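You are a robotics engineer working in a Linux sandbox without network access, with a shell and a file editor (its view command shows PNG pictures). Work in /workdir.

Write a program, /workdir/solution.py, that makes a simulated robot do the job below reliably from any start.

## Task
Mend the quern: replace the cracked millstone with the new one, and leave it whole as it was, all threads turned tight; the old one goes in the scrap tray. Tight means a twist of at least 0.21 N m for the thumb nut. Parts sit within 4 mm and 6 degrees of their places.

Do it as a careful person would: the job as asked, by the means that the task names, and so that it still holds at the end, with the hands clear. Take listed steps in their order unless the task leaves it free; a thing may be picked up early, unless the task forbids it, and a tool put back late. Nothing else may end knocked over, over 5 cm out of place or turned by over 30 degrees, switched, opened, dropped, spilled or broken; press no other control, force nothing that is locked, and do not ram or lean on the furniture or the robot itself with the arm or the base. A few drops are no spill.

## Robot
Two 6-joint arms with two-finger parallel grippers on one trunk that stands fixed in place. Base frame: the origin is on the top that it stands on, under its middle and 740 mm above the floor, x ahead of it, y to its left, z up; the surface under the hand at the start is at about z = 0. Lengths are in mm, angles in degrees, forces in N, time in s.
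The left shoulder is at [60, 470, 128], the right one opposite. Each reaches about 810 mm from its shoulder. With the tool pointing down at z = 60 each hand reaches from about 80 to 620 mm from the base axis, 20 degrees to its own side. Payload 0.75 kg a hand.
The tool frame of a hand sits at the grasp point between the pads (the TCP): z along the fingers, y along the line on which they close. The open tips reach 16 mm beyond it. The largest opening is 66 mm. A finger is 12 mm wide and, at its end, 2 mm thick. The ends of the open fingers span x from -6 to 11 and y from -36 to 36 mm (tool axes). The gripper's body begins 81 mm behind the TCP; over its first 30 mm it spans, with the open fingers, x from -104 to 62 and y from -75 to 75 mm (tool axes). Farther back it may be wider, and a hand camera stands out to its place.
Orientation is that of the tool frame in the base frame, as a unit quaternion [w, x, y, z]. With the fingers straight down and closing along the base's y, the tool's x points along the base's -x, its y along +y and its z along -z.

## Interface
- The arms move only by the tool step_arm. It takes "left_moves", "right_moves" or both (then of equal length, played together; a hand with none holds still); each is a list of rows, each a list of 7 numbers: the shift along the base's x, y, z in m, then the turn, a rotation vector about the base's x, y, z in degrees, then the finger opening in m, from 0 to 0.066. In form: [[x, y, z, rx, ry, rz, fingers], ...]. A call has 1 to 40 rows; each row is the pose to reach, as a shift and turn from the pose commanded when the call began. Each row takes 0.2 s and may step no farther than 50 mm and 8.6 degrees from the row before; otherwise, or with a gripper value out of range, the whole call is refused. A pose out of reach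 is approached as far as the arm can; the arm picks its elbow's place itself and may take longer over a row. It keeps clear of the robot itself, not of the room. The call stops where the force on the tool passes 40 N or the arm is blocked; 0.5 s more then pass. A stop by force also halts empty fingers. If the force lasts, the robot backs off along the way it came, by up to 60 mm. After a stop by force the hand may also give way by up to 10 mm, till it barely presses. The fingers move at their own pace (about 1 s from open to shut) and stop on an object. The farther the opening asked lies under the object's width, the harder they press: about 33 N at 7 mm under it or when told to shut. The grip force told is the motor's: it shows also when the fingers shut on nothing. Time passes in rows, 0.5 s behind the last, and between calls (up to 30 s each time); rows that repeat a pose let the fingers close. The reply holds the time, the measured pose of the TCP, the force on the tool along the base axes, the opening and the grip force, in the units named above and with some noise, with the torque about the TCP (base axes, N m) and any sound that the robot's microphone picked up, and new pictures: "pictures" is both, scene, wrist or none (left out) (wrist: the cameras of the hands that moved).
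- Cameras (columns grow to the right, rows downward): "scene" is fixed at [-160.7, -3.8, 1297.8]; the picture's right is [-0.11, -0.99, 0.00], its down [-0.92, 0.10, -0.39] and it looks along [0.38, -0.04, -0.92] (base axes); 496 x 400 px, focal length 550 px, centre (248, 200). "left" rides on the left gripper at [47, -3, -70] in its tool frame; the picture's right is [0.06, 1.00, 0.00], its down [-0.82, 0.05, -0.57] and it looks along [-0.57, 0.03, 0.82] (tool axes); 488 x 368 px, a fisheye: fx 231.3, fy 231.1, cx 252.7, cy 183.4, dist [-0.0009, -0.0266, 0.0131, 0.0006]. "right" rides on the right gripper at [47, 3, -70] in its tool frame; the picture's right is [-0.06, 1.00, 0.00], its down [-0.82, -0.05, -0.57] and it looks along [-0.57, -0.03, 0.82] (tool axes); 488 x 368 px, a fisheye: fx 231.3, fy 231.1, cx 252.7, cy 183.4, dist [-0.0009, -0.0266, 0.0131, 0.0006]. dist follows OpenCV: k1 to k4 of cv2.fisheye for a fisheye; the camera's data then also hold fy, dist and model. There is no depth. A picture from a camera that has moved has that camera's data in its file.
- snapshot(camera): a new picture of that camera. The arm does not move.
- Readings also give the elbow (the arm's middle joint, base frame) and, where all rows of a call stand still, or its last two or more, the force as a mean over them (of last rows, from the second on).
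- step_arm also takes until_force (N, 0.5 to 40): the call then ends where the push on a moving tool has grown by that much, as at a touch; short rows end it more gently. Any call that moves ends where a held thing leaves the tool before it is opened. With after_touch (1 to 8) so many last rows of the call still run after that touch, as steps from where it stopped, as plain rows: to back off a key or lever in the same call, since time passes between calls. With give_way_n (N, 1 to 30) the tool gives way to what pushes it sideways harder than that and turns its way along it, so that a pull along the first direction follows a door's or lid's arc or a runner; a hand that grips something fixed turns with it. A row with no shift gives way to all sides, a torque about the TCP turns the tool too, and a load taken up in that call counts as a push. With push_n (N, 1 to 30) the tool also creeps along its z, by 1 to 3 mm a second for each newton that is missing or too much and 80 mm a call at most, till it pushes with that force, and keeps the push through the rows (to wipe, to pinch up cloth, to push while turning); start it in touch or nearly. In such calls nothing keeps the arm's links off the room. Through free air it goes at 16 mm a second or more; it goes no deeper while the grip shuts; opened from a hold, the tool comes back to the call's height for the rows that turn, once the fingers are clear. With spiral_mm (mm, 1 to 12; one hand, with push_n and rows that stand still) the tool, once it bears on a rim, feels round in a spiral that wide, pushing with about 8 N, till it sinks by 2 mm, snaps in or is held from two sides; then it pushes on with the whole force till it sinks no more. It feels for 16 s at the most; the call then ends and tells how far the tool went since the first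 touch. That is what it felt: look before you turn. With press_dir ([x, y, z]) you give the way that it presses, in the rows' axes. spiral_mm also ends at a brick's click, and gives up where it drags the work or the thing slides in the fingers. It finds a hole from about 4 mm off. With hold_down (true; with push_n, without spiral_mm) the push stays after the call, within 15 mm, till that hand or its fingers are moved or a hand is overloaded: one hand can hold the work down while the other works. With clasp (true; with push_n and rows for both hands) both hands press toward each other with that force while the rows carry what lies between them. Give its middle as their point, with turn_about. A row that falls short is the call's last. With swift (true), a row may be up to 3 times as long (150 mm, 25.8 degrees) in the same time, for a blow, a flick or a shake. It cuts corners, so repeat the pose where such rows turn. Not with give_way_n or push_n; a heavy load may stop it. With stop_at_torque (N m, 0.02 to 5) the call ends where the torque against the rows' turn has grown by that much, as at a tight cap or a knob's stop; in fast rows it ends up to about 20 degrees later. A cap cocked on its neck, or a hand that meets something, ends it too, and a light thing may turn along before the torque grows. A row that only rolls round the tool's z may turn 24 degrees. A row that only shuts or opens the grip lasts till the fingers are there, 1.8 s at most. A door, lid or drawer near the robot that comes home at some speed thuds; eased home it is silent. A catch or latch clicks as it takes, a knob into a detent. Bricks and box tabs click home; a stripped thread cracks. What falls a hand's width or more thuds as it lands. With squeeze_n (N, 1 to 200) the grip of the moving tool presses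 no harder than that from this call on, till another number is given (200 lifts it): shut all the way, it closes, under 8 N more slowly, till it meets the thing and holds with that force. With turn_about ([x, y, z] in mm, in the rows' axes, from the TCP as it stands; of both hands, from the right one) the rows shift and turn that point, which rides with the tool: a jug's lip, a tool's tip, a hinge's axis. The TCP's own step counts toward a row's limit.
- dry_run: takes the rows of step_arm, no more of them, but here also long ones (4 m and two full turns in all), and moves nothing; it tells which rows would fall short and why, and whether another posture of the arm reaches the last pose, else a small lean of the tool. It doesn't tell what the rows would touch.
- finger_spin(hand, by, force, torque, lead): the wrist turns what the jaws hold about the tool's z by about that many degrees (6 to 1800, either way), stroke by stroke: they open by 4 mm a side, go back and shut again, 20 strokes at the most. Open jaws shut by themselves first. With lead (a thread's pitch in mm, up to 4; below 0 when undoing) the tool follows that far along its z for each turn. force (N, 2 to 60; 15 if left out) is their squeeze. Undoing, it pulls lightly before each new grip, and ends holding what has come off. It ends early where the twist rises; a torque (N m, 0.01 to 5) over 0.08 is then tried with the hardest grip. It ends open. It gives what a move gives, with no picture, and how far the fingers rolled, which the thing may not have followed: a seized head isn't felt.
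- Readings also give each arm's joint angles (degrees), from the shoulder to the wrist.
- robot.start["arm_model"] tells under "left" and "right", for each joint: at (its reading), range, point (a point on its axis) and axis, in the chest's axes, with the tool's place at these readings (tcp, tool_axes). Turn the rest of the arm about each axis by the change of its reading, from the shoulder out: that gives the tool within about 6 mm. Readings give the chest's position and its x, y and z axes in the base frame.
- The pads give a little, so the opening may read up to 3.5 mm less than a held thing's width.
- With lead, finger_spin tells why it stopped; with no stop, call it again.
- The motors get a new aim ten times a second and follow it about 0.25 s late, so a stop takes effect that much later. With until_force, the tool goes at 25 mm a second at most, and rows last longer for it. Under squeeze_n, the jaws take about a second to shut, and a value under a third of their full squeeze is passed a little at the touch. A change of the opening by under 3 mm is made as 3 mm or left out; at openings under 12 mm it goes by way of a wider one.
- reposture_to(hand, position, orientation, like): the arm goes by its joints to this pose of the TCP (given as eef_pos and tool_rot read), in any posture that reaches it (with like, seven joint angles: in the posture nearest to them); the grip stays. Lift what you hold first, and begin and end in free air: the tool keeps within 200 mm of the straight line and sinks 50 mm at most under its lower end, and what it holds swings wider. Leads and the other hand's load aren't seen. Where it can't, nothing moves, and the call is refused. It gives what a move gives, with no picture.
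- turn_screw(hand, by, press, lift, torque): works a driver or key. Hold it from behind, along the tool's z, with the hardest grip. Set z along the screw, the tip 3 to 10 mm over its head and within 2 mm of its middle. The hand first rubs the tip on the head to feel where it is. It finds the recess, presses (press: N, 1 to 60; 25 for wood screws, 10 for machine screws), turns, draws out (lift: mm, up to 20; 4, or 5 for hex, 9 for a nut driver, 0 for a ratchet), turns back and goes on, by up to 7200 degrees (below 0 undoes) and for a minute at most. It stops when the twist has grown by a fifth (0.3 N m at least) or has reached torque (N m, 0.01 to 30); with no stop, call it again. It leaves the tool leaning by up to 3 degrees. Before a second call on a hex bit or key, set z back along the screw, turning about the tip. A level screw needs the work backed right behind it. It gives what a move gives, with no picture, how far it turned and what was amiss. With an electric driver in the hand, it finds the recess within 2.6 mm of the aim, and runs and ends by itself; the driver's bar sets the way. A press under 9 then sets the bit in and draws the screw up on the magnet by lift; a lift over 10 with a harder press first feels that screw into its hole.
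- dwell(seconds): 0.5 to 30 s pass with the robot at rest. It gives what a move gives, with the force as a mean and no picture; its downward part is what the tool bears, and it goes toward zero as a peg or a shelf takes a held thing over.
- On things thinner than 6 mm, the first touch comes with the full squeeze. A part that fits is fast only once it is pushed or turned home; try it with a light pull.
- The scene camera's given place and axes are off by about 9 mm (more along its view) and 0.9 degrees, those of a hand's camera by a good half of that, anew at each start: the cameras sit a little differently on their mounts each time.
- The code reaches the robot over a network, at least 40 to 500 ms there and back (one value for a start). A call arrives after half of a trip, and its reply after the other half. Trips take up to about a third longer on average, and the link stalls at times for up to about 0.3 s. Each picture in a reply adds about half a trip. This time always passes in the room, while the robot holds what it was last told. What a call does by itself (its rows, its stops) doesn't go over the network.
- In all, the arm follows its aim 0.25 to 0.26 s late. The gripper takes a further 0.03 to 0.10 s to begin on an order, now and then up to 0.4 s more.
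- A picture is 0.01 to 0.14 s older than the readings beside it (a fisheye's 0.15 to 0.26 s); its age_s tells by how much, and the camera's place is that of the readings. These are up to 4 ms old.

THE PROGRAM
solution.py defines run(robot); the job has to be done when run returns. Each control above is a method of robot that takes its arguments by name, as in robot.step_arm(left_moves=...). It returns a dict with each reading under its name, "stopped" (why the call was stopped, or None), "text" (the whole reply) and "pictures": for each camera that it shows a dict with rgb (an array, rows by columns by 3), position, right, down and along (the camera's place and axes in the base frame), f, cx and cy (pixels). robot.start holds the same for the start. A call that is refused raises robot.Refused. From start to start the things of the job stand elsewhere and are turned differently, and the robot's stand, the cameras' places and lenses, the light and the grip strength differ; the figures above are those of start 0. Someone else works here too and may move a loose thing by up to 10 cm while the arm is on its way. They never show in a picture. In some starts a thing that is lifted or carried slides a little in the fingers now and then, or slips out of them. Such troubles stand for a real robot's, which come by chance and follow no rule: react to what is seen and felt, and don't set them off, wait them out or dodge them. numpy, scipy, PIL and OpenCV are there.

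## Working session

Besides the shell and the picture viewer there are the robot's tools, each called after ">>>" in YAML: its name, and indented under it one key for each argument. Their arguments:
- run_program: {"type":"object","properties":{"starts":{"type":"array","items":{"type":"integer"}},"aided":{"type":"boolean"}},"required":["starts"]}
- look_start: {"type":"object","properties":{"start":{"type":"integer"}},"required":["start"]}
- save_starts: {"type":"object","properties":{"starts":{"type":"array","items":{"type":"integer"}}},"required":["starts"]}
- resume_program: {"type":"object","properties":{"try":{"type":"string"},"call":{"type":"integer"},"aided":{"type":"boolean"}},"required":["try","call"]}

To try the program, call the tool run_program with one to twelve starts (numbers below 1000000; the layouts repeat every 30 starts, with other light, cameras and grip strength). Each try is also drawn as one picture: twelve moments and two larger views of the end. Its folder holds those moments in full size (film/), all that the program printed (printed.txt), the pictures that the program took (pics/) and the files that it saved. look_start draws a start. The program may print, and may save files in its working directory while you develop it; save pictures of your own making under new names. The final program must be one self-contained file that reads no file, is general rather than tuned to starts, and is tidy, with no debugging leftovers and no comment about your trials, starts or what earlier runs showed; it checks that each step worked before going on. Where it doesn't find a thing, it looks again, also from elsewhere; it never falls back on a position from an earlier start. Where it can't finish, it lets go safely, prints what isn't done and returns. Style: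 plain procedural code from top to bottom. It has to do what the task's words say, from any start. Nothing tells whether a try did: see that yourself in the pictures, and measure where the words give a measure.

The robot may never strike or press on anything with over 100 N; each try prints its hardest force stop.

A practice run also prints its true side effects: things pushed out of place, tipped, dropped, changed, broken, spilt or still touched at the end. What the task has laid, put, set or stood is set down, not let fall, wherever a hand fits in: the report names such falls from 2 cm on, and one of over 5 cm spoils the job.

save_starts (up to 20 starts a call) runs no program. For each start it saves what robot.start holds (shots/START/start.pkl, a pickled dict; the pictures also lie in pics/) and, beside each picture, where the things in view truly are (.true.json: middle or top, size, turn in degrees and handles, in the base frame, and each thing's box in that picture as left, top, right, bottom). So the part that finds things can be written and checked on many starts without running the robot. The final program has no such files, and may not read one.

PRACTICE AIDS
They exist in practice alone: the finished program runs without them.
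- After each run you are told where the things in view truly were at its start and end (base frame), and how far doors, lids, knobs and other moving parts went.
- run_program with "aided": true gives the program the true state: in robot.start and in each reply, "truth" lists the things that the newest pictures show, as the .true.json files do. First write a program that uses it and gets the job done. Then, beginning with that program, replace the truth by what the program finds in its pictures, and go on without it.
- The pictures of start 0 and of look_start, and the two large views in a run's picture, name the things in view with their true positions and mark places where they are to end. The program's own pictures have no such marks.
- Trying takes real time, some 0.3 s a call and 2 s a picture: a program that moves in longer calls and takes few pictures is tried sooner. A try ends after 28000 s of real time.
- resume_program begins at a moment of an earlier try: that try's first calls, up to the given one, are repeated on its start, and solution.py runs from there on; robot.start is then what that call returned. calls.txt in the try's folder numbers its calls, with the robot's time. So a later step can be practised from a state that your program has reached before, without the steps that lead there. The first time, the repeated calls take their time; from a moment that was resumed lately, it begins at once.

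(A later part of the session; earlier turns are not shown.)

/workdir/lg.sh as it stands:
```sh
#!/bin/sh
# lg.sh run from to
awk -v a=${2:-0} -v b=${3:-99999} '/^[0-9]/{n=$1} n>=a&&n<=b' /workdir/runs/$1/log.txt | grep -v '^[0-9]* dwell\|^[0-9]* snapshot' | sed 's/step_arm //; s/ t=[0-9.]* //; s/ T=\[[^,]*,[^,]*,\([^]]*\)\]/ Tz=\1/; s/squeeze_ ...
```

```bash
cd /workdir && sh lg.sh 090_start99 329 431 190 | cut -c1-175 | head -130
```

```text
 quern seen 0.82 [331.5 30.5 10.8] yaw -81.7 tilt 0.1
 new millstone seen 0.81 [331.5 31. 65. ] yaw -81.2 tilt 0.0 change [ 0. 0.4 0.2 0. -0. 0.1]
 CHECKPOINT 4 329
330 l rows=2 at=[329. 31.5 171.5] tilt=[-0.1 0.2] j7=-115.0 F=[-3.0, 5.1, -2.7] Tz= -0.04 w=51.8/0.1
331 l rows=18 at=[349.1 118.5 176.4] tilt=[-0.6 0.2] j7=-34.9 F=[4.1, -5.3, 0.8] Tz= 0.02 w=51.8/0.1
332 l rows=17 at=[365.3 203.4 170. ] tilt=[-0.5 0.6] j7=38.6 F=[3.1, -2.9, -0.2] Tz= 0.0 w=51.8/0.0
333 l rows=5 at=[366. 204.9 113.8] tilt=[-0.3 0.9] j7=38.5 F=[0.0, -0.7, 0.9] Tz= 0.0 w=51.8/0.1
 crank seen 0.71 [325.8 151.2 12. ] yaw -2.0 tilt 0.3 change [-37.2 -53.2 1. 0.4 -0.8 -2. ]
336 l rows=5 at=[363.8 206.4 203.8] tilt=[-0.1 1.1] j7=38.6 F=[0.4, -0.2, -2.5] Tz= -0.02 w=51.8/0.2
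337 l rows=10 at=[289.6 440.6 258.2] tilt=[-0.4 -1.8] j7=-2.1 F=[2.0, -1.2, 1.1] Tz= 0.0 w=51.8/0.1
340 l rows=15 at=[400.9 148.2 165.5] tilt=[0.7 0.6] j7=-30.4 F=[-4.7, 4.0, -2.3] Tz= -0.01 w=51.8/0.2
341 l rows=3 at=[402.8 145.6 142.3] tilt=[0. 0.] j7=-30.7 F=[0.6, -0.7, 2.3] Tz= 0.01 w=51.8/0.0
 crank seen 0.78 [327.1 150.8 12.8] yaw -1.7 tilt 0.4 change [ 1.3 -0.4 0.8 -0.6 0.1 0.2]
344 l rows=6 at=[404. 145.7 81.9] tilt=[-0.1 0.2] j7=-30.9 F=[0.9, 0.9, 1.5] Tz= 0.0 w=51.8/0.1
 crank seen 0.74 [327.1 150.6 11.4] yaw -1.9 tilt 0.6 change [-0.1 -0.2 -1.4 0.2 0.3 -0.2]
347 l rows=4 at=[403.8 146.2 55. ] tilt=[-0.1 0.5] j7=-31.1 F=[-1.1, -0.6, 1.1] Tz= -0.04 w=51.8/0.0
348 l rows=2 at=[404.4 145.7 53.2] tilt=[-0.2 0.4] j7=-31.1 F=[1.2, 0.2, 1.9] Tz= 0.0 w=51.8/0.0
 crank seen 0.81 [327.2 150.6 10.9] yaw -2.0 tilt 0.4 change [ 0.2 0.1 -0.5 0. -0.2 -0. ]
351 l rows=2 at=[403.4 145.4 52.4] tilt=[-0.6 0.8] j7=-31.4 F=[2.2, -1.9, 6.3] Tz= -0.02 w=19.3/33.3
352 l rows=3 at=[401.2 148.1 56.3] tilt=[-0. 1.4] j7=-31.4 F=[1.0, -1.1, -5.5] Tz= 0.02 w=19.3/32.8
353 l rows=5 at=[402.9 147. 75.8] tilt=[-0.2 0.7] j7=-30.8 F=[-0.3, 0.1, -4.7] Tz= 0.0 w=19.3/32.9
 crank seen 0.81 [326.3 151.5 34.7] yaw -1.7 tilt 0.4 change [-0.3 -0.2 -0.4 -0. 0. -0.1]
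356 l rows=7 at=[402.3 146.1 230.6] tilt=[-0.7 0.4] j7=-30.3 F=[-4.4, 4.9, -4.5] Tz= 0.0 w=19.3/33.1
357 l rows=5 at=[454.1 215.7 227.5] tilt=[-0.2 0.4] j7=-38.8 F=[-4.1, 1.8, -4.7] Tz= 0.02 w=19.3/33.5
358 l rows=9 at=[455.4 212.9 116. ] tilt=[-0.6 0.1] j7=-39.2 F=[0.6, -0.2, 0.4] Tz= -0.03 w=19.3/33.0
 crank seen 0.80 [379.2 215. 72.1] yaw -0.2 tilt 0.0 change [-0. -0.2 -0.6 0.1 0.3 -0.2]
361 l rows=5 at=[451.2 214.2 94.9] tilt=[-0.5 0.1] j7=-38.9 F=[0.6, -0.3, -0.2] Tz= -0.03 w=19.3/33.2
362 l rows=5 at=[451.3 214.4 73.1] tilt=[-0.2 0.5] j7=-38.6 F=[-0.1, -0.2, 0.1] Tz= 0.04 w=19.3/33.2
363 l rows=4 at=[450.7 214.7 60.7] tilt=[-0.4 0.2] j7=-39.1 F=[0.4, -1.0, -0.7] Tz= 0.0 w=19.3/33.2
364 l rows=2 at=[451.7 214.4 55.6] tilt=[-0.6 0.6] j7=-39.0 F=[-1.9, 1.0, -0.3] Tz= -0.02 w=19.3/33.1
365 l rows=2 at=[453.6 214.4 52.3] tilt=[-0.8 0. ] j7=-38.8 F=[1.3, -0.3, 3.9] Tz= -0.02 w=19.3/32.5
366 l rows=2 at=[453.8 214.1 52.1] tilt=[-0.7 -0.4] j7=-38.8 F=[-0.5, -0.6, 14.1] Tz= 0.08 w=19.3/33.0
367 l rows=2 at=[453.9 214.1 52.1] tilt=[-0.7 -0.4] j7=-38.8 F=[-1.8, 1.3, 7.5] Tz= 0.06 w=19.3/33.1
 crank seen 0.84 [377.2 216.2 10.2] yaw 0.2 tilt 0.5 change [-1. 0.6 2.3 0.1 1. 0. ]
370 l rows=2 at=[453.4 214.2 49.9] tilt=[-0.6 -0.3] j7=-39.0 F=[1.8, -1.1, 1.6] Tz= 0.01 w=52.4/0.0
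371 l rows=5 at=[450.6 215.3 90.2] tilt=[-0.1 0.1] j7=-38.9 F=[0.8, -0.4, -2.3] Tz= 0.03 w=52.4/0.0
 crank seen 0.72 [377.2 216.3 11. ] yaw 0.1 tilt 0.6 change [-0. 0.1 0.8 -0.5 -0.1 -0. ]
374 l rows=2 at=[450.3 215.1 108. ] tilt=[-0.2 -0. ] j7=-39.0 F=[1.1, -0.5, -2.4] Tz= 0.0 w=52.4/0.1
375 l rows=15 at=[382. 213.8 120.7] tilt=[-0.7 -0.3] j7=35.8 F=[4.3, -2.8, 0.1] Tz= 0.01 w=52.4/0.1
 crank seen 0.81 [376.3 215.4 11.2] yaw -0.1 tilt 1.4 change [-0.9 -0.9 0.2 -0.5 0.7 -0.2]
378 l rows=6 at=[378.2 214.8 54.3] tilt=[-0.8 1.2] j7=35.4 F=[1.2, -0.8, 1.9] Tz= -0.02 w=52.4/0.0
 crank seen 0.74 [376.3 215.3 10.7] yaw 0.1 tilt 1.2 change [ 0. -0.1 -0.5 0.4 0. 0.2]
381 l rows=4 at=[379.4 215.6 33.2] tilt=[-0.8 1.1] j7=35.1 F=[0.0, -0.7, 2.1] Tz= 0.0 w=52.4/0.0
382 l rows=2 at=[378.6 216.3 28.2] tilt=[-0.5 1.6] j7=35.1 F=[-0.6, 0.3, 1.7] Tz= 0.0 w=52.4/0.1
383 l rows=2 at=[378.7 215.8 28. ] tilt=[-0.4 1.1] j7=35.6 F=[1.1, -0.9, -0.9] Tz= 0.02 w=52.4/0.0
 crank seen 0.76 [376.1 215.6 10.9] yaw 0.1 tilt 1.1 change [-0.2 0.3 0.2 -0.1 -0.1 -0.1]
386 l rows=2 at=[378.5 215.8 28.1] tilt=[-0.3 1.1] j7=35.5 F=[2.6, -1.4, -1.0] Tz= -0.01 w=29.4/33.0
387 l rows=3 at=[375.7 217.4 34.1] tilt=[-0. 1.6] j7=35.5 F=[0.0, -0.8, -4.4] Tz= -0.02 w=29.4/32.6
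388 l rows=5 at=[379. 216.4 52.7] tilt=[0.2 1.3] j7=35.6 F=[0.5, -0.5, -4.6] Tz= 0.02 w=29.4/33.2
 crank seen 0.79 [377. 216.6 35.3] yaw -0.0 tilt 1.0 change [ 0.3 0.4 -0.7 0.5 -0.2 -0. ]
391 l rows=6 at=[378.4 216.4 180.4] tilt=[0. 0.9] j7=36.1 F=[0.3, -1.1, -4.2] Tz= -0.03 w=29.4/33.0
392 l rows=15 at=[330.1 29.8 180.3] tilt=[0.5 0.2] j7=-25.0 F=[-3.9, 6.3, -3.7] Tz= 0.01 w=29.4/32.8
393 l rows=2 at=[331.8 27.2 175.5] tilt=[-0.2 -0.2] j7=-24.7 F=[1.3, -1.4, -0.6] Tz= 0.01 w=29.4/32.4
 crank seen 0.73 [331.8 28.4 156.5] yaw -81.2 tilt 2.0 change [-0.1 -0.6 -0.8 -1.6 0.6 -0.1]
 quern seen 0.95 [332. 30.3 10.8] yaw -81.9 tilt 0.0
 new millstone seen 0.98 [332.1 31. 65. ] yaw -81.3 tilt 0.0 change [ 0.1 0.3 0. -0. 0. 0. ]
396 l rows=2 at=[332. 29.5 165.5] tilt=[ 2. -0.] j7=-24.6 F=[-3.7, 6.2, -4.7] Tz= 0.0 w=29.4/32.4
397 l rows=2 at=[332.3 29.6 165.2] tilt=[ 2.1 -0.3] j7=-24.6 F=[-0.2, 1.1, -0.4] Tz= -0.04 w=29.4/33.4
398 l rows=2 at=[332.4 28.1 162.8] tilt=[ 2.1 -0.3] j7=-24.5 F=[0.3, -1.7, -0.5] Tz= 0.01 w=29.4/32.5
399 l rows=2 at=[331.8 29.1 159. ] tilt=[ 2.4 -0.1] j7=-24.5 F=[0.9, -1.0, -0.2] Tz= 0.02 w=29.4/33.1
400 l rows=2 at=[332.8 29.8 160.4] tilt=[ 2.4 -0.1] j7=-24.7 F=[4.7, -5.7, -0.6] Tz= 0.03 w=29.4/33.0
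401 l rows=2 at=[332. 29.7 161.2] tilt=[ 2.3 -0.3] j7=-24.6 F=[0.4, -1.6, -3.5] Tz= -0.02 w=29.4/33.1
 crank seen 0.74 [331.8 31.6 143. ] yaw -81.2 tilt 0.7 change [ 0. -0. -0.1 0.2 -0.4 0. ]
 quern seen 0.96 [332.3 29.9 10.7] yaw -81.8 tilt 0.0
 new millstone seen 0.98 [332.4 30.8 64.9] yaw -81.2 tilt 0.0 change [-0.1 0.1 0. -0. 0. 0. ]
 hover [ 0.6 -0.9 0.7 -0.6 0.3 0.1]
404 l rows=3 at=[333.7 29.3 157.9] tilt=[ 1.6 -0.3] j7=-24.7 F=[3.8, -6.1, -0.2] Tz= 0.04 w=29.4/33.6
405 l rows=2 at=[332.3 28.3 156.7] tilt=[ 1.4 -0.1] j7=-24.9 F=[1.8, -2.7, -0.5] Tz= -0.02 w=29.4/32.4
406 l rows=2 at=[332.4 28.1 153. ] tilt=[ 1.4 -0.1] j7=-24.7 F=[0.9, -2.5, 0.3] Tz= -0.04 w=29.4/33.3
407 l rows=2 at=[331.4 29.7 150.2] tilt=[1.8 0.3] j7=-24.5 F=[0.1, -2.1, -0.3] Tz= 0.02 w=29.4/33.3
408 l rows=2 at=[332.7 29.3 148.9] tilt=[1.8 0.1] j7=-24.4 F=[0.5, -0.6, 0.3] Tz= 0.01 w=29.4/33.2
409 l rows=2 at=[331.9 29.2 143.1] tilt=[1.8 0.3] j7=-25.1 F=[3.2, -2.9, -1.9] Tz= 0.06 w=29.4/33.2
410 l rows=2 at=[332.5 29.8 143.2] tilt=[1.9 0. ] j7=-24.8 F=[1.4, -0.8, -3.0] Tz= -0.05 w=29.4/32.4
411 l rows=2 at=[332.4 30.1 146.7] tilt=[2.1 0. ] j7=-24.7 F=[-1.0, 1.3, -4.1] Tz= 0.02 w=29.4/32.6
412 l rows=2 at=[333. 29.2 149.4] tilt=[ 1.7 -0.1] j7=-24.7 F=[0.8, -0.9, -2.5] Tz= -0.02 w=29.4/32.7
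413 l rows=2 at=[333.7 28.3 148. ] tilt=[ 1.4 -0.2] j7=-24.7 F=[3.3, -5.3, -0.7] Tz= 0.04 w=29.4/32.9
414 l rows=2 at=[332.4 28.6 144.2] tilt=[1.6 0. ] j7=-24.6 F=[3.5, -7.0, -0.7] Tz= -0.02 w=29.4/32.8
415 l rows=2 at=[332.3 28.7 144.3] tilt=[1.6 0. ] j7=-24.6 F=[2.9, -4.6, -2.0] Tz= -0.05 w=29.4/32.7
 crank seen 0.76 [332.3 30.6 125.9] yaw -81.2 tilt 0.4 change [ 0. 0.1 0.1 0.5 -0.2 0. ]
 quern seen 0.86 [332. 30.2 10.5] yaw -81.8 tilt 0.1
 new millstone seen 0.98 [332.2 30.8 64.7] yaw -81.2 tilt 0.0 change [ 0.1 -0.2 0. 0. 0. 0. ]
 hover [-0.1 0.3 1.8 -0.4 0.2 -0. ]
418 l rows=2 at=[331.4 29. 143.4] tilt=[1.3 0.6] j7=-24.8 F=[4.3, -8.3, 0.0] Tz= 0.01 w=29.4/33.0
419 l rows=2 at=[332.4 30.1 138.3] tilt=[1.3 0.6] j7=-24.9 F=[2.5, -6.0, -2.1] Tz= 0.01 w=29.4/33.0
420 l rows=2 at=[332.2 29.1 136.1] tilt=[1. 0.1] j7=-24.8 F=[4.0, -8.4, -1.0] Tz= -0.01 w=29.4/33.0
421 l rows=2 at=[331.8 29.1 133. ] tilt=[0.9 0.2] j7=-25.1 F=[0.9, -2.7, 0.4] Tz= -0.01 w=29.4/33.2
422 l rows=2 at=[331.9 29.4 131.7] tilt=[1. 0.2] j7=-25.0 F=[-0.6, 0.8, 3.5] Tz= -0.02 w=29.4/33.1
423 l rows=2 at=[331.9 29.3 131.8] tilt=[ 1.1 -0. ] j7=-24.9 F=[-0.1, 1.9, 6.1] Tz= -0.05 w=29.4/33.5
424 l rows=2 at=[331.9 29.3 131.8] tilt=[1.2 0.1] j7=-24.8 F=[-3.6, 2.6, 8.7] Tz= -0.04 w=29.4/32.8
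425 l rows=2 at=[331.9 29.3 131.8] tilt=[1.4 0.1] j7=-24.7 F=[-2.2, 1.7, 1.5] Tz= -0.03 w=29.4/32.6
 crank seen 0.75 [331.9 31. 112.9] yaw -81.3 tilt 0.2 change [ 0.1 -0.1 -0.3 0.1 -0. -0. ]
 quern seen 0.85 [332.2 30.2 10.6] yaw -81.8 tilt 0.1
 new millstone seen 0.88 [332.3 30.9 64.8] yaw -81.2 tilt 0.0 change [-0.1 0.1 0. 0. 0. -0. ]
 slip_on 0 True -0.8942928342039806
428 l rows=2 at=[331.7 29.4 130.7] tilt=[1.5 0.3] j7=-24.6 F=[0.4, -1.7, 1.4] Tz= 0.01 w=52.4/0.1
429 l rows=5 at=[331.6 30.9 170.4] tilt=[2. 0.4] j7=-24.7 F=[-3.8, 6.9, -2.4] Tz= 0.02 w=52.4/0.0
 quern seen 0.89 [331.7 30.2 10.6] yaw -81.7 tilt 0.0
 crank seen 0.74 [331.5 30.8 112.7] yaw -81.3 tilt 0.0 change [-0.1 0.6 -1.1 -0. -0. -0.2]
 CHECKPOINT 5 431
```

View /workdir/runs/090_start99/film.png

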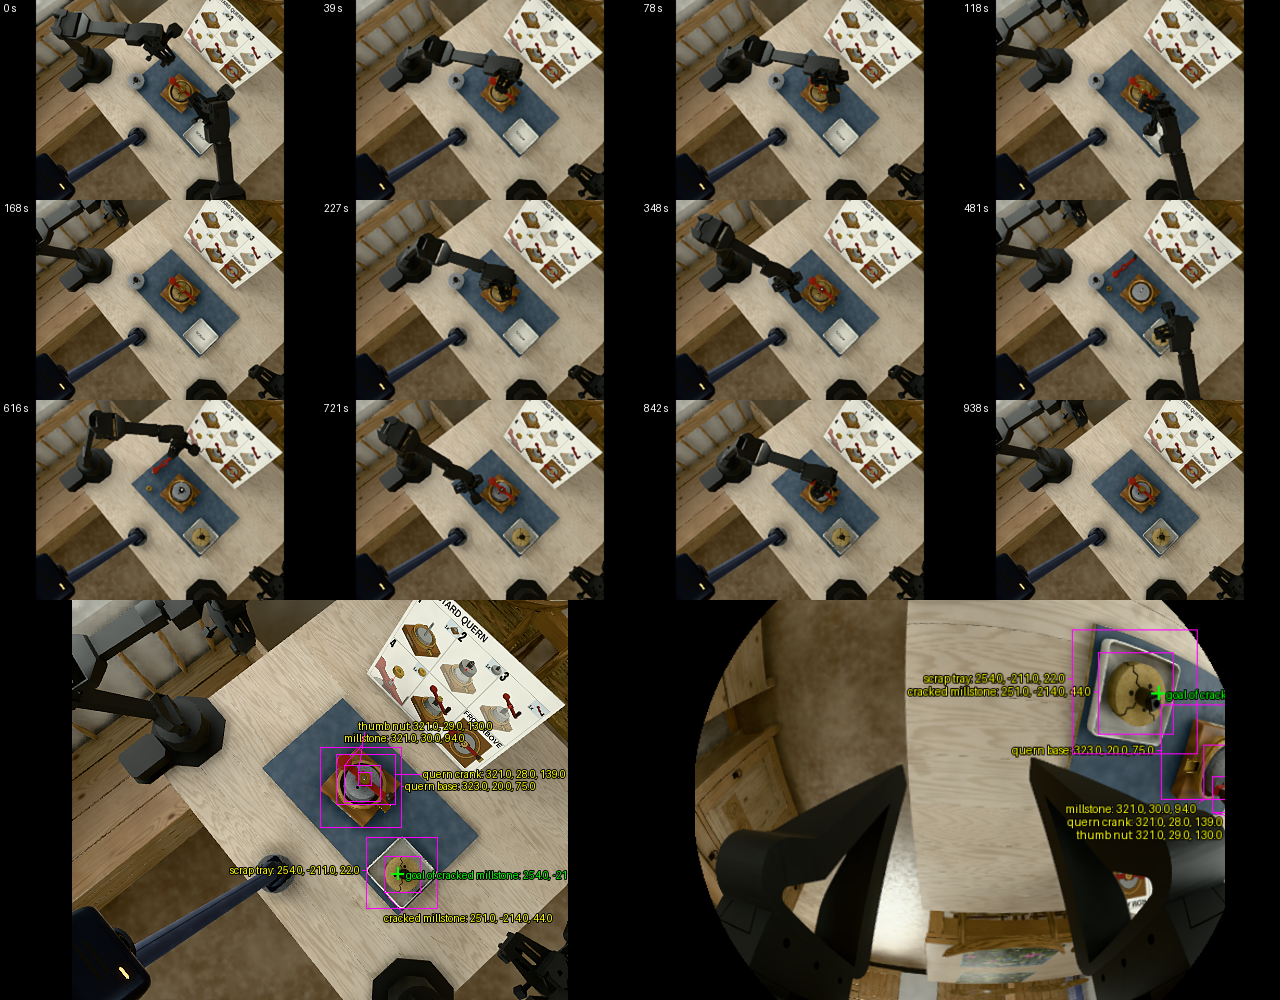

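>>> run_program:
  starts: [101,102,103,104,105,106,107,108,109,124]
  aided: false

```text
start 101: the program ran to its end; ended at 816 s after 532 calls; force stops 0; side effects: none; picture: runs/091_start101/film.png
truly, at the start (base frame, mm): quern base middle [288.0, -32.0, 75.0], turned -83.0 degrees; millstone middle [203.0, 223.0, 40.0], turned 103.0 degrees; quern crank middle [287.0, -25.0, 140.0], turned -83.0 degrees; thumb nut middle [287.0, -22.0, 130.0], turned -83.0 degrees; cracked millstone middle [287.0, -22.0, 94.0], turned -83.0 degrees; scrap top [258.0, -212.0, 15.0], turned -90.0 degrees; quern board middle [329.0, -19.0, 6.0], turned -90.0 degrees; scrap tray middle [258.0, -212.0, 22.0], turned -90.0 degrees; quern leaflet middle [656.0, -34.0, 133.0], turned -97.0 degrees
truly, at the end (base frame, mm): quern base middle [287.0, -38.0, 75.0], turned -85.0 degrees; millstone middle [286.0, -29.0, 94.0], turned -85.0 degrees; quern crank middle [286.0, -32.0, 139.0], turned -86.0 degrees; thumb nut middle [287.0, -28.0, 130.0], turned 154.0 degrees; cracked millstone middle [257.0, -212.0, 44.0], turned -91.0 degrees; scrap top [258.0, -212.0, 15.0], turned -90.0 degrees; scrap tray middle [258.0, -212.0, 22.0], turned -90.0 degrees
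CHECKPOINT 0 71
CHECKPOINT 1 184
CHECKPOINT 2 223
CHECKPOINT 3 270
CHECKPOINT 4 323
CHECKPOINT 5 375
CHECKPOINT 6 527
mended
calls 532 real 1911 cpu 83

start 102: the simulator could not run this start; take another

start 103: the simulator could not run this start; take another

start 104: the simulator could not run this start; take another

start 105: the program ran to its end; ended at 853 s after 527 calls; force stops 0; side effects: none; picture: runs/091_start105/film.png
truly, at the start (base frame, mm): quern base middle [299.0, -6.0, 75.0], turned -102.0 degrees; millstone middle [127.0, 166.0, 38.0], turned 159.0 degrees; quern crank middle [300.0, 1.0, 140.0], turned -102.0 degrees; thumb nut middle [301.0, 3.0, 130.0], turned -102.0 degrees; cracked millstone middle [301.0, 3.0, 94.0], turned -102.0 degrees; scrap top [234.0, -200.0, 15.0], turned -88.0 degrees; scrap tray middle [234.0, -200.0, 22.0], turned -88.0 degrees; quern board middle [298.0, -5.0, 6.0], turned -88.0 degrees; quern leaflet middle [656.0, -33.0, 133.0], turned -92.0 degrees
truly, at the end (base frame, mm): quern base middle [294.0, -1.0, 75.0], turned -103.0 degrees; millstone middle [296.0, 9.0, 94.0], turned -100.0 degrees; quern crank middle [295.0, 8.0, 139.0], turned -101.0 degrees; thumb nut middle [296.0, 9.0, 130.0], turned 159.0 degrees; cracked millstone middle [231.0, -198.0, 44.0], turned -104.0 degrees; scrap top [234.0, -199.0, 15.0], turned -88.0 degrees; scrap tray middle [234.0, -199.0, 22.0], turned -88.0 degrees
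CHECKPOINT 0 71
CHECKPOINT 1 192
CHECKPOINT 2 228
CHECKPOINT 3 272
CHECKPOINT 4 326
CHECKPOINT 5 382
CHECKPOINT 6 521
mended
calls 527 real 1852 cpu 94

start 106: the program ran to its end; ended at 895 s after 535 calls; force stops 0; side effects: none; picture: runs/091_start106/film.png
truly, at the start (base frame, mm): quern base middle [296.0, 56.0, 75.0], turned -78.0 degrees; millstone middle [254.0, 285.0, 40.0], turned -81.0 degrees; quern crank middle [295.0, 63.0, 140.0], turned -78.0 degrees; thumb nut middle [294.0, 65.0, 130.0], turned -78.0 degrees; cracked millstone middle [294.0, 65.0, 94.0], turned -78.0 degrees; scrap top [269.0, -150.0, 15.0], turned -87.0 degrees; scrap tray middle [269.0, -150.0, 22.0], turned -87.0 degrees; quern board middle [328.0, 46.0, 6.0], turned -87.0 degrees; quern leaflet middle [624.0, -31.0, 133.0], turned -92.0 degrees
truly, at the end (base frame, mm): quern base middle [296.0, 56.0, 75.0], turned -78.0 degrees; millstone middle [294.0, 66.0, 94.0], turned -78.0 degrees; quern crank middle [294.0, 65.0, 139.0], turned -78.0 degrees; thumb nut middle [294.0, 66.0, 130.0], turned -175.0 degrees; cracked millstone middle [272.0, -153.0, 44.0], turned -101.0 degrees; scrap top [269.0, -150.0, 15.0], turned -87.0 degrees; scrap tray middle [269.0, -150.0, 22.0], turned -87.0 degrees
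CHECKPOINT 0 72
CHECKPOINT 1 187
CHECKPOINT 2 224
CHECKPOINT 3 273
CHECKPOINT 4 332
CHECKPOINT 5 383
CHECKPOINT 6 530
mended
calls 535 real 1935 cpu 90

start 107: the program ran to its end; ended at 1081 s after 594 calls; force stops 0; side effects: none; picture: runs/091_start107/film.png
truly, at the start (base frame, mm): quern base middle [336.0, 3.0, 75.0], turned -108.0 degrees; millstone middle [147.0, 252.0, 40.0], turned 46.0 degrees; quern crank middle [338.0, 10.0, 140.0], turned -108.0 degrees; thumb nut middle [339.0, 12.0, 130.0], turned -108.0 degrees; cracked millstone middle [339.0, 12.0, 94.0], turned -108.0 degrees; scrap top [251.0, -199.0, 15.0], turned -87.0 degrees; scrap tray middle [251.0, -199.0, 22.0], turned -87.0 degrees; quern board middle [310.0, -2.0, 6.0], turned -87.0 degrees; quern leaflet middle [659.0, -31.0, 133.0], turned -95.0 degrees
truly, at the end (base frame, mm): quern base middle [311.0, 10.0, 75.0], turned -120.0 degrees; millstone middle [316.0, 18.0, 94.0], turned -120.0 degrees; quern crank middle [315.0, 17.0, 139.0], turned -120.0 degrees; thumb nut middle [316.0, 18.0, 130.0], turned 139.0 degrees; cracked millstone middle [248.0, -206.0, 44.0], turned 48.0 degrees; scrap top [251.0, -199.0, 15.0], turned -87.0 degrees; scrap tray middle [251.0, -199.0, 22.0], turned -87.0 degrees
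CHECKPOINT 0 74
CHECKPOINT 1 211
CHECKPOINT 2 247
CHECKPOINT 3 296
CHECKPOINT 4 352
CHECKPOINT 5 403
CHECKPOINT 6 589
mended
calls 594 real 2075 cpu 90

start 108: the program ran to its end; ended at 986 s after 626 calls; force stops 0; side effects: none; picture: runs/091_start108/film.png
truly, at the start (base frame, mm): quern base middle [298.0, 70.0, 75.0], turned -103.0 degrees; millstone middle [213.0, 339.0, 36.0], turned -118.0 degrees; quern crank middle [299.0, 78.0, 140.0], turned -103.0 degrees; thumb nut middle [300.0, 80.0, 130.0], turned -103.0 degrees; cracked millstone middle [300.0, 80.0, 94.0], turned -103.0 degrees; scrap top [276.0, -146.0, 15.0], turned -85.0 degrees; quern board middle [330.0, 52.0, 6.0], turned -85.0 degrees; quern leaflet middle [651.0, 42.0, 133.0], turned -88.0 degrees; scrap tray middle [276.0, -146.0, 22.0], turned -85.0 degrees
truly, at the end (base frame, mm): quern base middle [296.0, 72.0, 75.0], turned -103.0 degrees; millstone middle [298.0, 82.0, 94.0], turned -102.0 degrees; quern crank middle [297.0, 81.0, 139.0], turned -103.0 degrees; thumb nut middle [298.0, 82.0, 130.0], turned 111.0 degrees; cracked millstone middle [280.0, -149.0, 44.0], turned -145.0 degrees; scrap top [276.0, -145.0, 15.0], turned -85.0 degrees; scrap tray middle [276.0, -145.0, 22.0], turned -85.0 degrees
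CHECKPOINT 0 71
CHECKPOINT 1 199
The crank slipped out of the fingers; looking for it.
CHECKPOINT fall218 218
CHECKPOINT 2 258
CHECKPOINT 3 309
CHECKPOINT 4 374
The crank slipped out of the fingers; looking for it.
CHECKPOINT fall396 396
CHECKPOINT 5 487
CHECKPOINT 6 621
mended
calls 626 real 2054 cpu 114

start 109: the simulator could not run this start; take another

start 124: the simulator could not run this start; take another
```

```bash
cd /workdir && export OMP_NUM_THREADS=1 && python3 sm.py 091
```

```text
== 091_start101
 ck 71 184 223 270 323 375 527 t 816.4 fmax (13, 296)
  312 on0T 71.5 | 313 STOPPED stopped in row 2 (left hand): it sank and bears again, or is held from two sides;  | 313  # the left tool went since the first touch: [-1.6, 2.6, -72.3] | 319 on1F 0.4 | 371 on0T -0.8 | 417 on0T 8.3 | 522 tight 0.43 | 527 mended | 532 calls 532 real 1911 cpu 83
== 091_start102
 ck 70 187 226 273 329 378 t 578.7 fmax (13, 316)
  325 on0F -0.3 | 374 on0T -1.1
== 091_start103
 ck 69 178 214 262 315 360 t 583.7 fmax (12, 353)
  311 on0F 0.3 | 356 on0T -0.8
== 091_start104
 ck 104 219 255 t 632.9 fmax (20, 252)
  
== 091_start105
 ck 71 192 228 272 326 382 521 t 852.9 fmax (16, 263)
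  322 on0F -1.1 | 378 on0T -0.6 | 421 on0T 8.4 | 516 tight 0.39 | 521 mended | 527 calls 527 real 1852 cpu 94
== 091_start106
 ck 72 187 224 273 332 383 530 t 895.3 fmax (14, 180)
  328 on0F 0.2 | 379 on0T -1.1 | 429 on0T 8.4 | 525 tight 0.38 | 530 mended | 535 calls 535 real 1935 cpu 90
== 091_start107
 ck 74 211 247 296 352 403 589 t 1080.3 fmax (15, 445)
 low 557:quern:0.38
  348 on0F 0.2 | 399 on0T -1.2 | 448 on0T 8.5 | 584 tight 0.37 | 589 mended | 594 calls 594 real 2075 cpu 90
== 091_start108
 ck 71 199 218 258 309 374 396 487 621 t 986.4 fmax (18, 251)
 low 318:millstone:0.22
  218 STOPPED stopped in row 5 (left hand): the held thing left the tool; the commanded pose is  | 370 on0F 0.1 | 396 STOPPED stopped in row 11 (left hand): the held thing left the tool; the commanded pose is | 396  # heard: thud | 483 on0T -1.0 | 530 on0T 8.8 | 616 tight 0.4 | 621 mended | 626 calls 626 real 2054 cpu 114
  P: The crank slipped out of the fingers; looking for it. / The crank slipped out of the fingers; looking for it.
== 091_start109
 ck 72 188 233 278 337 t 646.0 fmax (16, 181)
  333 on0F 0.1
== 091_start124
 ck 76 196 232 280 335 t 584.1 fmax (20, 225)
  331 on0F -0.4 | 378 on0T -0.4
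```

```bash
cd /workdir && for s in 102 103 104 109 124; do tail -2 runs/091_start$s/log.txt | cut -c1-160; tail -2 runs/091_start$s/printed.txt; done; free -m; sh lg.sh 091_start107 74 600 200 | grep 'quern seen\|CHECK\|stroke' | awk '{print}' | cut -c1-70 | uniq | head -120
```

```text
387 snapshot t=None camera=right
    thumb nut seen 0.69 [ 394.3 -257.8   11.1] yaw 57.9 tilt 0.3 change [ 0.3  0.2  0.4  0.  -0.   0. ]
CHECKPOINT 4 329
CHECKPOINT 5 378
368 snapshot t=None camera=left
    thumb nut seen 0.82 [415.7 156.    8.3] yaw 104.8 tilt 0.1 change [ 0.2 -0.6 -0.3 -0.  -0.   0. ]
CHECKPOINT 4 315
CHECKPOINT 5 360
304 snapshot t=None camera=right
    cracked millstone seen 0.91 [ 273.7 -152.8   16.7] yaw -38.0 tilt 0.4 change [-0.5 -0.5 -0.1  0.2 -0.1 -0. ]
CHECKPOINT 1 219
CHECKPOINT 2 255
352 step_arm t=644.7  r rows=2 at=[ 424.5 -205.6   28.2] tilt=[-1.7  0.7] j7=-35.0 F=[0.8, 0.5, -1.3] T=[-0.06, 0.07, -0.01] w=51.7/0.0
353 dwell t=646.0 seconds=0.5
CHECKPOINT 3 278
CHECKPOINT 4 337
380 step_arm t=583.1  l rows=4 at=[358.4  46.2 178.8] tilt=[1.2 1. ] j7=-30.8 F=[-4.2, 7.0, -2.0] T=[-0.11, -0.08, 0.01] w=52.4/0.1
381 dwell t=584.1 seconds=0.5
CHECKPOINT 3 280
CHECKPOINT 4 335
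               total        used        free      shared  buff/cache   available
Mem:            3984         383        2741          13        1112        3601
Swap:              0           0           0
 CHECKPOINT 0 74
 quern seen 0.82 [338.6 12.7 10.4] yaw -107.6 tilt 0.1
 quern seen 0.79 [338.3 13.3 10.8] yaw -107.2 tilt 0.1
 stroke from 0.15239502160609675
 quern seen 0.76 [338.6 13. 10.9] yaw -107.4 tilt 0.1
 quern seen 0.77 [338.3 12.9 11. ] yaw -107.4 tilt 0.1
 quern seen 0.82 [338.5 13.1 11.3] yaw -107.5 tilt 0.1
 quern seen 0.80 [338.4 13.2 11.2] yaw -107.5 tilt 0.1
 stroke from 0.8811388701750218
 quern seen 0.84 [338.1 13.4 11.8] yaw -107.6 tilt 0.1
 stroke from 1.4620177046273994
 quern seen 0.75 [337.8 14.4 11. ] yaw -107.3 tilt 0.0
 stroke from 3.3659884093242596
 quern seen 0.79 [337.9 14.3 11. ] yaw -107.3 tilt 0.0
 stroke from 4.702230194195536
 quern seen 0.84 [337.6 16.3 10.8] yaw -106.7 tilt 0.0
 quern seen 0.80 [337.5 16.2 10.9] yaw -106.6 tilt 0.0
 stroke from 6.318200941958551
 quern seen 0.88 [336. 17.2 10.8] yaw -106.9 tilt 0.0
 quern seen 0.77 [335.9 17.2 11. ] yaw -107.1 tilt 0.0
 stroke from 7.563010502591581
 CHECKPOINT 1 211
 quern seen 0.89 [335.8 17.1 10.7] yaw -107.2 tilt 0.0
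 quern seen 0.86 [336.2 16.9 10.8] yaw -107.2 tilt 0.1
 quern seen 0.85 [336.2 16.8 10.9] yaw -107.2 tilt 0.0
 CHECKPOINT 2 247
 quern seen 0.88 [336.1 16.6 10.7] yaw -107.3 tilt 0.0
 quern seen 0.87 [335.9 16.6 10.4] yaw -107.2 tilt 0.1
 quern seen 0.81 [336.1 16.6 10.2] yaw -107.2 tilt 0.1
 CHECKPOINT 3 296
 quern seen 0.85 [336.3 15.5 11.4] yaw -107.1 tilt 0.0
 quern seen 0.95 [335.1 15.8 11.1] yaw -107.1 tilt 0.0
 quern seen 0.94 [335.6 15.9 10.7] yaw -107.2 tilt 0.0
 quern seen 0.78 [336.2 16. 10.4] yaw -107.3 tilt 0.1
 quern seen 0.85 [335.3 15.9 10.4] yaw -107.2 tilt 0.2
 CHECKPOINT 4 352
 quern seen 0.95 [335.3 15.4 10.7] yaw -107.1 tilt 0.0
 quern seen 0.95 [335.4 15. 10.7] yaw -107.2 tilt 0.0
 quern seen 0.93 [335.7 15.2 11. ] yaw -107.1 tilt 0.0
 quern seen 0.86 [335.7 15.5 10.7] yaw -107.3 tilt 0.1
 quern seen 0.90 [335.4 15.6 10.7] yaw -107.1 tilt 0.1
 CHECKPOINT 5 403
 quern seen 0.87 [335.6 15.7 10.7] yaw -107.3 tilt 0.0
 quern seen 0.96 [335.7 15.2 10.6] yaw -107.1 tilt 0.0
 quern seen 0.95 [335.7 15.3 10.5] yaw -107.2 tilt 0.0
 quern seen 0.93 [335.4 15.7 10.5] yaw -107.4 tilt 0.0
 quern seen 0.88 [335.8 16.5 10.6] yaw -107.1 tilt 0.0
 stroke from 8.887258111819719 None None 0.03
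 quern seen 0.82 [335.7 16.3 10.8] yaw -107.1 tilt 0.0
 stroke from 7.747005035805273 None None 0.01
 quern seen 0.81 [334.7 16.4 10.6] yaw -107.3 tilt 0.0
 quern seen 0.84 [334.9 16.1 10.7] yaw -107.3 tilt 0.0
 quern seen 0.86 [335.2 16.2 10.7] yaw -107.5 tilt 0.0
 stroke from 6.2676112433303075 None None 0.03
 quern seen 0.86 [333.5 17.2 10.6] yaw -108.0 tilt 0.0
 quern seen 0.83 [333.7 17.7 10.7] yaw -108.0 tilt 0.0
 stroke from 4.828276445418524 None None 0.08
 quern seen 0.86 [332.8 17.3 10.5] yaw -108.5 tilt 0.0
 quern seen 0.85 [333. 17.6 10.6] yaw -108.3 tilt 0.0
 stroke from 3.6344229175602436 None None 0.05
 quern seen 0.82 [329.9 19.6 10.7] yaw -110.0 tilt 0.0
 quern seen 0.83 [329.6 19.4 10.6] yaw -110.1 tilt 0.0
 stroke from 2.411162683398288 None None 0.02
 quern seen 0.38 [329.6 22.3 10.9] yaw -109.9 tilt 0.0
 quern seen 0.93 [320.3 19.4 10.9] yaw -116.0 tilt 0.0
 quern seen 0.92 [320.7 19. 10.6] yaw -116.1 tilt 0.0
 quern seen 0.85 [320.7 19.6 10.5] yaw -115.9 tilt 0.0
 quern seen 0.85 [320.8 19.8 10.4] yaw -115.9 tilt 0.1
 stroke from 1.1794794828290094 stopped in row 26 (left hand): the tor
 quern seen 0.90 [315.7 19.4 10.4] yaw -119.3 tilt 0.0
 CHECKPOINT 6 589
```

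```bash
cd /workdir && sh lg.sh 091_start107 518 589 175; cat drift.py | head -30
```

```text
518 l rows=2 at=[332.1 18.4 149.9] tilt=[-0.1 0.3] j7=-160.2 F=[-0.7, 1.9, -2.0] Tz= 0.04 w=44.5/0.1
519 l rows=9 at=[333. 17.7 154.7] tilt=[-0.4 -0. ] j7=-0.7 F=[1.0, -1.1, 0.5] Tz= -0.03 w=44.5/0.1
520 l rows=9 at=[333.7 18.5 154.1] tilt=[-0.2 -0.1] j7=159.8 F=[1.1, -2.6, 0.6] Tz= 0.01 w=44.5/0.0
521 l rows=3 at=[334.1 17.5 151.4] tilt=[-0.4 -0.2] j7=159.9 F=[2.8, -4.2, 1.4] Tz= -0.01 w=44.5/0.0
522 l rows=2 at=[333.5 18. 145.8] tilt=[0.3 0.2] j7=160.1 F=[-3.1, 4.3, -1.9] Tz= 0.01 w=44.5/0.1
523 l rows=2 at=[332.4 17.5 145.8] tilt=[0.4 0.1] j7=159.9 F=[2.4, -2.8, -0.9] Tz= -0.01 w=44.5/0.1
524 l rows=2 at=[332. 16.9 146.9] tilt=[0. 0.2] j7=159.9 F=[3.4, -5.0, -0.3] Tz= 0.03 w=44.5/0.1
525 l rows=2 at=[333.1 16.4 150.3] tilt=[-0.4 -0.3] j7=159.9 F=[4.6, -7.4, 1.0] Tz= 0.01 w=44.5/0.0
 quern seen 0.86 [332.8 17.3 10.5] yaw -108.5 tilt 0.0
 thumb nut seen 0.92 [332.6 17.2 126.4] yaw 59.1 tilt 0.0 change [-0.2 -0.2 -1.1 0. 0. -0. ]
528 l rows=2 at=[332.6 18.2 145.9] tilt=[-0.1 -0.1] j7=159.5 F=[4.9, -7.7, 1.9] Tz= -0.02 w=44.5/0.0
 quern seen 0.85 [333. 17.6 10.6] yaw -108.3 tilt 0.0
 thumb nut seen 0.89 [332.7 17.3 126.5] yaw 59.3 tilt 0.0 change [-0.2 -0.2 -0.1 0. 0. 0. ]
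531squeeze_n=20 l rows=2 at=[332.1 19. 146.1] tilt=[-0. -0.2] j7=159.5 F=[1.9, -2.8, -1.0] Tz= 0.0 w=29.1/18.1
532stop_at_torque=0.15 l rows=8 at=[330.8 16.9 146.6] tilt=[-0.5 -0.1] j7=0.4 F=[3.0, -6.5, -0.2] Tz= 0.03 w=29.1/18.2
533stop_at_torque=0.15 l rows=8 at=[328.2 19.8 146.2] tilt=[0.5 0.6] j7=-159.5 F=[-0.1, -1.6, 0.8] Tz= 0.05 w=29.1/17.7
 stroke from 3.6344229175602436 None None 0.05
534 l rows=2 at=[330.8 20.3 146.7] tilt=[0.3 0. ] j7=-159.7 F=[1.2, -1.6, -1.8] Tz= 0.0 w=44.1/0.1
535 l rows=2 at=[331.4 19.2 151.1] tilt=[ 0. -0.1] j7=-159.7 F=[-1.4, 3.2, -2.2] Tz= 0.02 w=44.1/0.0
536 l rows=8 at=[331.6 19.1 152.4] tilt=[-0.2 -0.1] j7=-0.6 F=[-0.1, -0.8, -0.7] Tz= 0.0 w=44.1/0.1
537 l rows=8 at=[332.5 18.8 154. ] tilt=[-0.3 -0.2] j7=159.4 F=[0.0, 0.8, 0.4] Tz= -0.01 w=44.1/0.0
538 l rows=3 at=[333.1 18.4 149.9] tilt=[-0. -0.1] j7=159.8 F=[-1.7, 3.0, -0.1] Tz= 0.0 w=44.1/0.1
539 l rows=2 at=[333. 17.7 146.1] tilt=[0.1 0.3] j7=159.9 F=[-2.5, 4.0, -0.7] Tz= 0.02 w=44.1/0.1
 quern seen 0.82 [329.9 19.6 10.7] yaw -110.0 tilt 0.0
 thumb nut seen 0.92 [329.7 19.4 125.1] yaw 57.6 tilt 0.0 change [-0.2 -0.1 -1.4 0. -0. 0. ]
542 l rows=2 at=[331.6 18.9 145.8] tilt=[0.1 0.1] j7=158.0 F=[4.8, -7.1, 1.4] Tz= -0.01 w=44.1/0.0
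543 l rows=2 at=[330.2 19.9 144.8] tilt=[-0.1 0.1] j7=157.8 F=[6.1, -7.6, 1.2] Tz= 0.0 w=44.1/0.0
 quern seen 0.83 [329.6 19.4 10.6] yaw -110.1 tilt 0.0
 thumb nut seen 0.95 [329.5 19.3 125.2] yaw 57.5 tilt 0.0 change [-0.1 -0.1 0.1 0. -0. -0. ]
546squeeze_n=20 l rows=2 at=[329.5 20. 145.2] tilt=[-0.2 -0.3] j7=157.5 F=[4.6, -7.7, 0.4] Tz= -0.04 w=29.1/18.3
547stop_at_torque=0.15 l rows=32 at=[321.6 16.4 145.1] tilt=[-0.1 0.1] j7=-1.1 F=[-1.6, -0.5, -3.5] Tz= 0.05 w=28.5/19.5
548stop_at_torque=0.15 l rows=32 at=[319.1 20. 145. ] tilt=[0.8 0.7] j7=-160.0 F=[-3.8, 2.7, -0.8] Tz= 0.02 w=28.5/18.9
 stroke from 2.411162683398288 None None 0.02
549 l rows=2 at=[326.6 20.7 145.4] tilt=[ 0.2 -0.2] j7=-160.1 F=[1.1, -1.0, -1.3] Tz= 0.01 w=44.5/0.1
550 l rows=2 at=[326.8 20.2 151.4] tilt=[-0.1 -0.3] j7=-160.1 F=[-2.0, 3.6, -1.7] Tz= 0.0 w=44.5/0.1
551 l rows=9 at=[327.8 19.4 154.8] tilt=[-0.5 -0.4] j7=-0.3 F=[2.3, -2.4, 0.8] Tz= 0.0 w=44.5/0.0
552 l rows=9 at=[327.2 19.7 154.9] tilt=[-0.4 -0.3] j7=159.8 F=[-2.0, 2.1, -0.5] Tz= 0.0 w=44.5/0.0
553 l rows=3 at=[330.8 20.8 152.4] tilt=[-0.5 -0.4] j7=159.5 F=[-2.0, 4.0, 3.2] Tz= -0.02 w=44.5/0.6
554 l rows=3 at=[330.9 20.8 152.3] tilt=[-0.4 -0.2] j7=159.4 F=[-0.6, 3.7, 11.2] Tz= -0.03 w=44.5/0.0
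555 l rows=2 at=[330.9 20.7 152.4] tilt=[-0.4 -0.1] j7=159.4 F=[-1.4, 1.1, 3.3] Tz= -0.05 w=44.5/0.1
 quern seen 0.38 [329.6 22.3 10.9] yaw -109.9 tilt 0.0
 thumb nut seen 0.89 [320.6 19.2 124.1] yaw 51.7 tilt 0.0 change [-0.2 -0.2 -1.2 0. -0. 0. ]
558 l rows=3 at=[330.9 21.1 176.8] tilt=[-0.3 -0.1] j7=159.6 F=[-4.3, 6.2, -2.2] Tz= -0.01 w=44.5/0.1
 quern seen 0.93 [320.3 19.4 10.9] yaw -116.0 tilt 0.0
 thumb nut seen 0.85 [320.2 19.3 124.1] yaw 51.6 tilt 0.0 change [-0.1 -0.1 -0.3 0. -0. -0. ]
561 l rows=18 at=[326.6 21.4 174.9] tilt=[-0.3 -0.3] j7=57.1 F=[1.5, -1.6, -0.9] Tz= 0.02 w=44.5/0.1
562 l rows=12 at=[319.9 19.2 172.3] tilt=[-0.4 -0.2] j7=-2.9 F=[4.0, -6.1, 2.2] Tz= -0.01 w=44.5/0.0
563 reposture_tohand=left l rows=0 at=[319.9 19.3 172.4] tilt=[-0.4 -0.2] j7=-2.9 F=[3.6, -6.0, 0.8] Tz= -0.01 w=44.5/0.0
 quern seen 0.92 [320.7 19. 10.6] yaw -116.1 tilt 0.0
 thumb nut seen 0.88 [320.4 18.4 124.1] yaw 51.5 tilt 0.0 change [-0.3 -0.6 0.3 0. -0. -0. ]
566 l rows=9 at=[319. 19.3 173.8] tilt=[-0.3 -0.3] j7=159.5 F=[3.5, -4.9, 1.4] Tz= 0.01 w=44.5/0.1
567 l rows=7 at=[320.1 18. 149.9] tilt=[-0.3 -0.3] j7=159.1 F=[3.4, -6.4, 1.8] Tz= -0.01 w=44.5/0.0
568 l rows=3 at=[320.1 18.5 146.6] tilt=[-0.4 0.2] j7=159.3 F=[1.9, -4.2, 0.9] Tz= 0.01 w=44.5/0.1
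569 l rows=2 at=[319.8 19.5 141.8] tilt=[0.1 0.2] j7=159.8 F=[-2.1, 2.8, -0.6] Tz= -0.04 w=44.5/0.1
570 l rows=2 at=[320.4 20.3 140.5] tilt=[0.7 0.1] j7=159.6 F=[-4.2, 6.6, -2.4] Tz= 0.02 w=44.5/0.0
571 l rows=2 at=[321.1 18.3 141.1] tilt=[ 0.3 -0.1] j7=159.5 F=[2.2, -4.4, -1.2] Tz= 0.02 w=44.5/0.0
 quern seen 0.85 [320.7 19.6 10.5] yaw -115.9 tilt 0.0
 thumb nut seen 0.91 [320.3 19.3 123.9] yaw 51.7 tilt 0.0 change [-0.4 -0.3 -0.1 0. -0. -0. ]
574 l rows=2 at=[319.7 18.6 144.4] tilt=[-0.1 0.1] j7=159.6 F=[3.1, -4.0, -0.1] Tz= -0.01 w=44.5/0.2
575 l rows=2 at=[319.8 19. 144.9] tilt=[-0. 0.2] j7=159.6 F=[3.0, -5.2, 0.2] Tz= 0.03 w=44.5/0.0
 quern seen 0.85 [320.8 19.8 10.4] yaw -115.9 tilt 0.1
 thumb nut seen 0.91 [320.5 19.4 123.8] yaw 51.7 tilt 0.0 change [-0.2 -0.3 0. 0. -0. -0. ]
578 l rows=2 at=[320.1 19.8 145.9] tilt=[ 0. -0.] j7=159.6 F=[2.2, -4.7, -0.9] Tz= 0.06 w=28.9/33.2
579stop_at_torque=0.15 l rows=32 at=[316.3 17.9 145.1] tilt=[-0.3 0.2] j7=0.1 F=[2.6, -5.9, -2.1] Tz= 0.04 w=28.9/33.4
580stop_at_torque=0.15 l rows=32 at=[314.3 19. 144.7] tilt=[0.1 0.6] j7=-124.7 F=[1.0, 0.5, -0.2] Tz= -0.19 w=28.9/33.4 STOPPED stopped in row 26 (left hand): the torque grew 
581 l rows=1 at=[314.4 19. 144.7] tilt=[0.1 0.6] j7=-124.5 F=[1.6, -3.3, 3.1] Tz= 0.04 w=28.9/33.2
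582 l rows=1 at=[314.4 19. 144.7] tilt=[0.1 0.6] j7=-124.8 F=[1.4, -2.3, 1.5] Tz= 0.25 w=28.9/33.3
583 l rows=1 at=[314.4 19.1 144.7] tilt=[0.1 0.6] j7=-126.1 F=[0.5, -0.9, 1.3] Tz= 0.31 w=28.9/33.2
584 l rows=1 at=[314.4 19.1 144.7] tilt=[0.2 0.6] j7=-127.1 F=[-1.0, 0.8, 0.5] Tz= 0.37 w=28.9/33.5
 stroke from 1.1794794828290094 stopped in row 26 (left hand): the torque grew by the amount asked; the commanded pose is now the measured one True 0.37
585 l rows=2 at=[314.4 19.1 144.8] tilt=[0.1 0.6] j7=-129.3 F=[-1.4, 2.2, -0.5] Tz= 0.0 w=43.9/0.1
586 l rows=3 at=[314.3 18.9 169.9] tilt=[-0.3 0.3] j7=-129.3 F=[-3.8, 6.0, -3.4] Tz= 0.01 w=43.9/0.1
587 reposture_tohand=left l rows=0 at=[314.5 18.8 167.1] tilt=[0. 0.6] j7=-130.8 F=[-1.7, 4.0, -0.9] Tz= 0.0 w=43.9/0.1
 quern seen 0.90 [315.7 19.4 10.4] yaw -119.3 tilt 0.0
 thumb nut seen 0.80 [315.5 19.2 122.9] yaw 48.3 tilt 0.0 change [-0.2 -0.2 -0.9 0. -0. -0. ]
 CHECKPOINT 6 589
 mended
import glob,re,sys,numpy as np
for f in sorted(glob.glob('runs/*/log.txt')):
    if f[5:8] < sys.argv[1]: continue
    out=[];last=None;first=None;cks=[]
    for l in open(f):
        m=re.search(r'truth quern base \[(.*?), (.*?), .*yaw (\S+)',l)
        if m:
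            last=np.array([float(x) for x in m.groups()]); first=last if first is None else first
        if 'CHECKPOINT' in l and last is not None:
            cks.append((l.split()[1],last))
    if cks:
        p=first;s=''
        for k,c in cks:
            d=c-p;p=c
            if k!='0': s+=f' {k}:{np.hypot(*d[:2]):4.0f}/{d[2]:3.0f}'
        d=last-first
        print(f[5:-8].ljust(14),f'total {np.hypot(*d[:2]):4.0f} {d[2]:4.0f} |',s)
```

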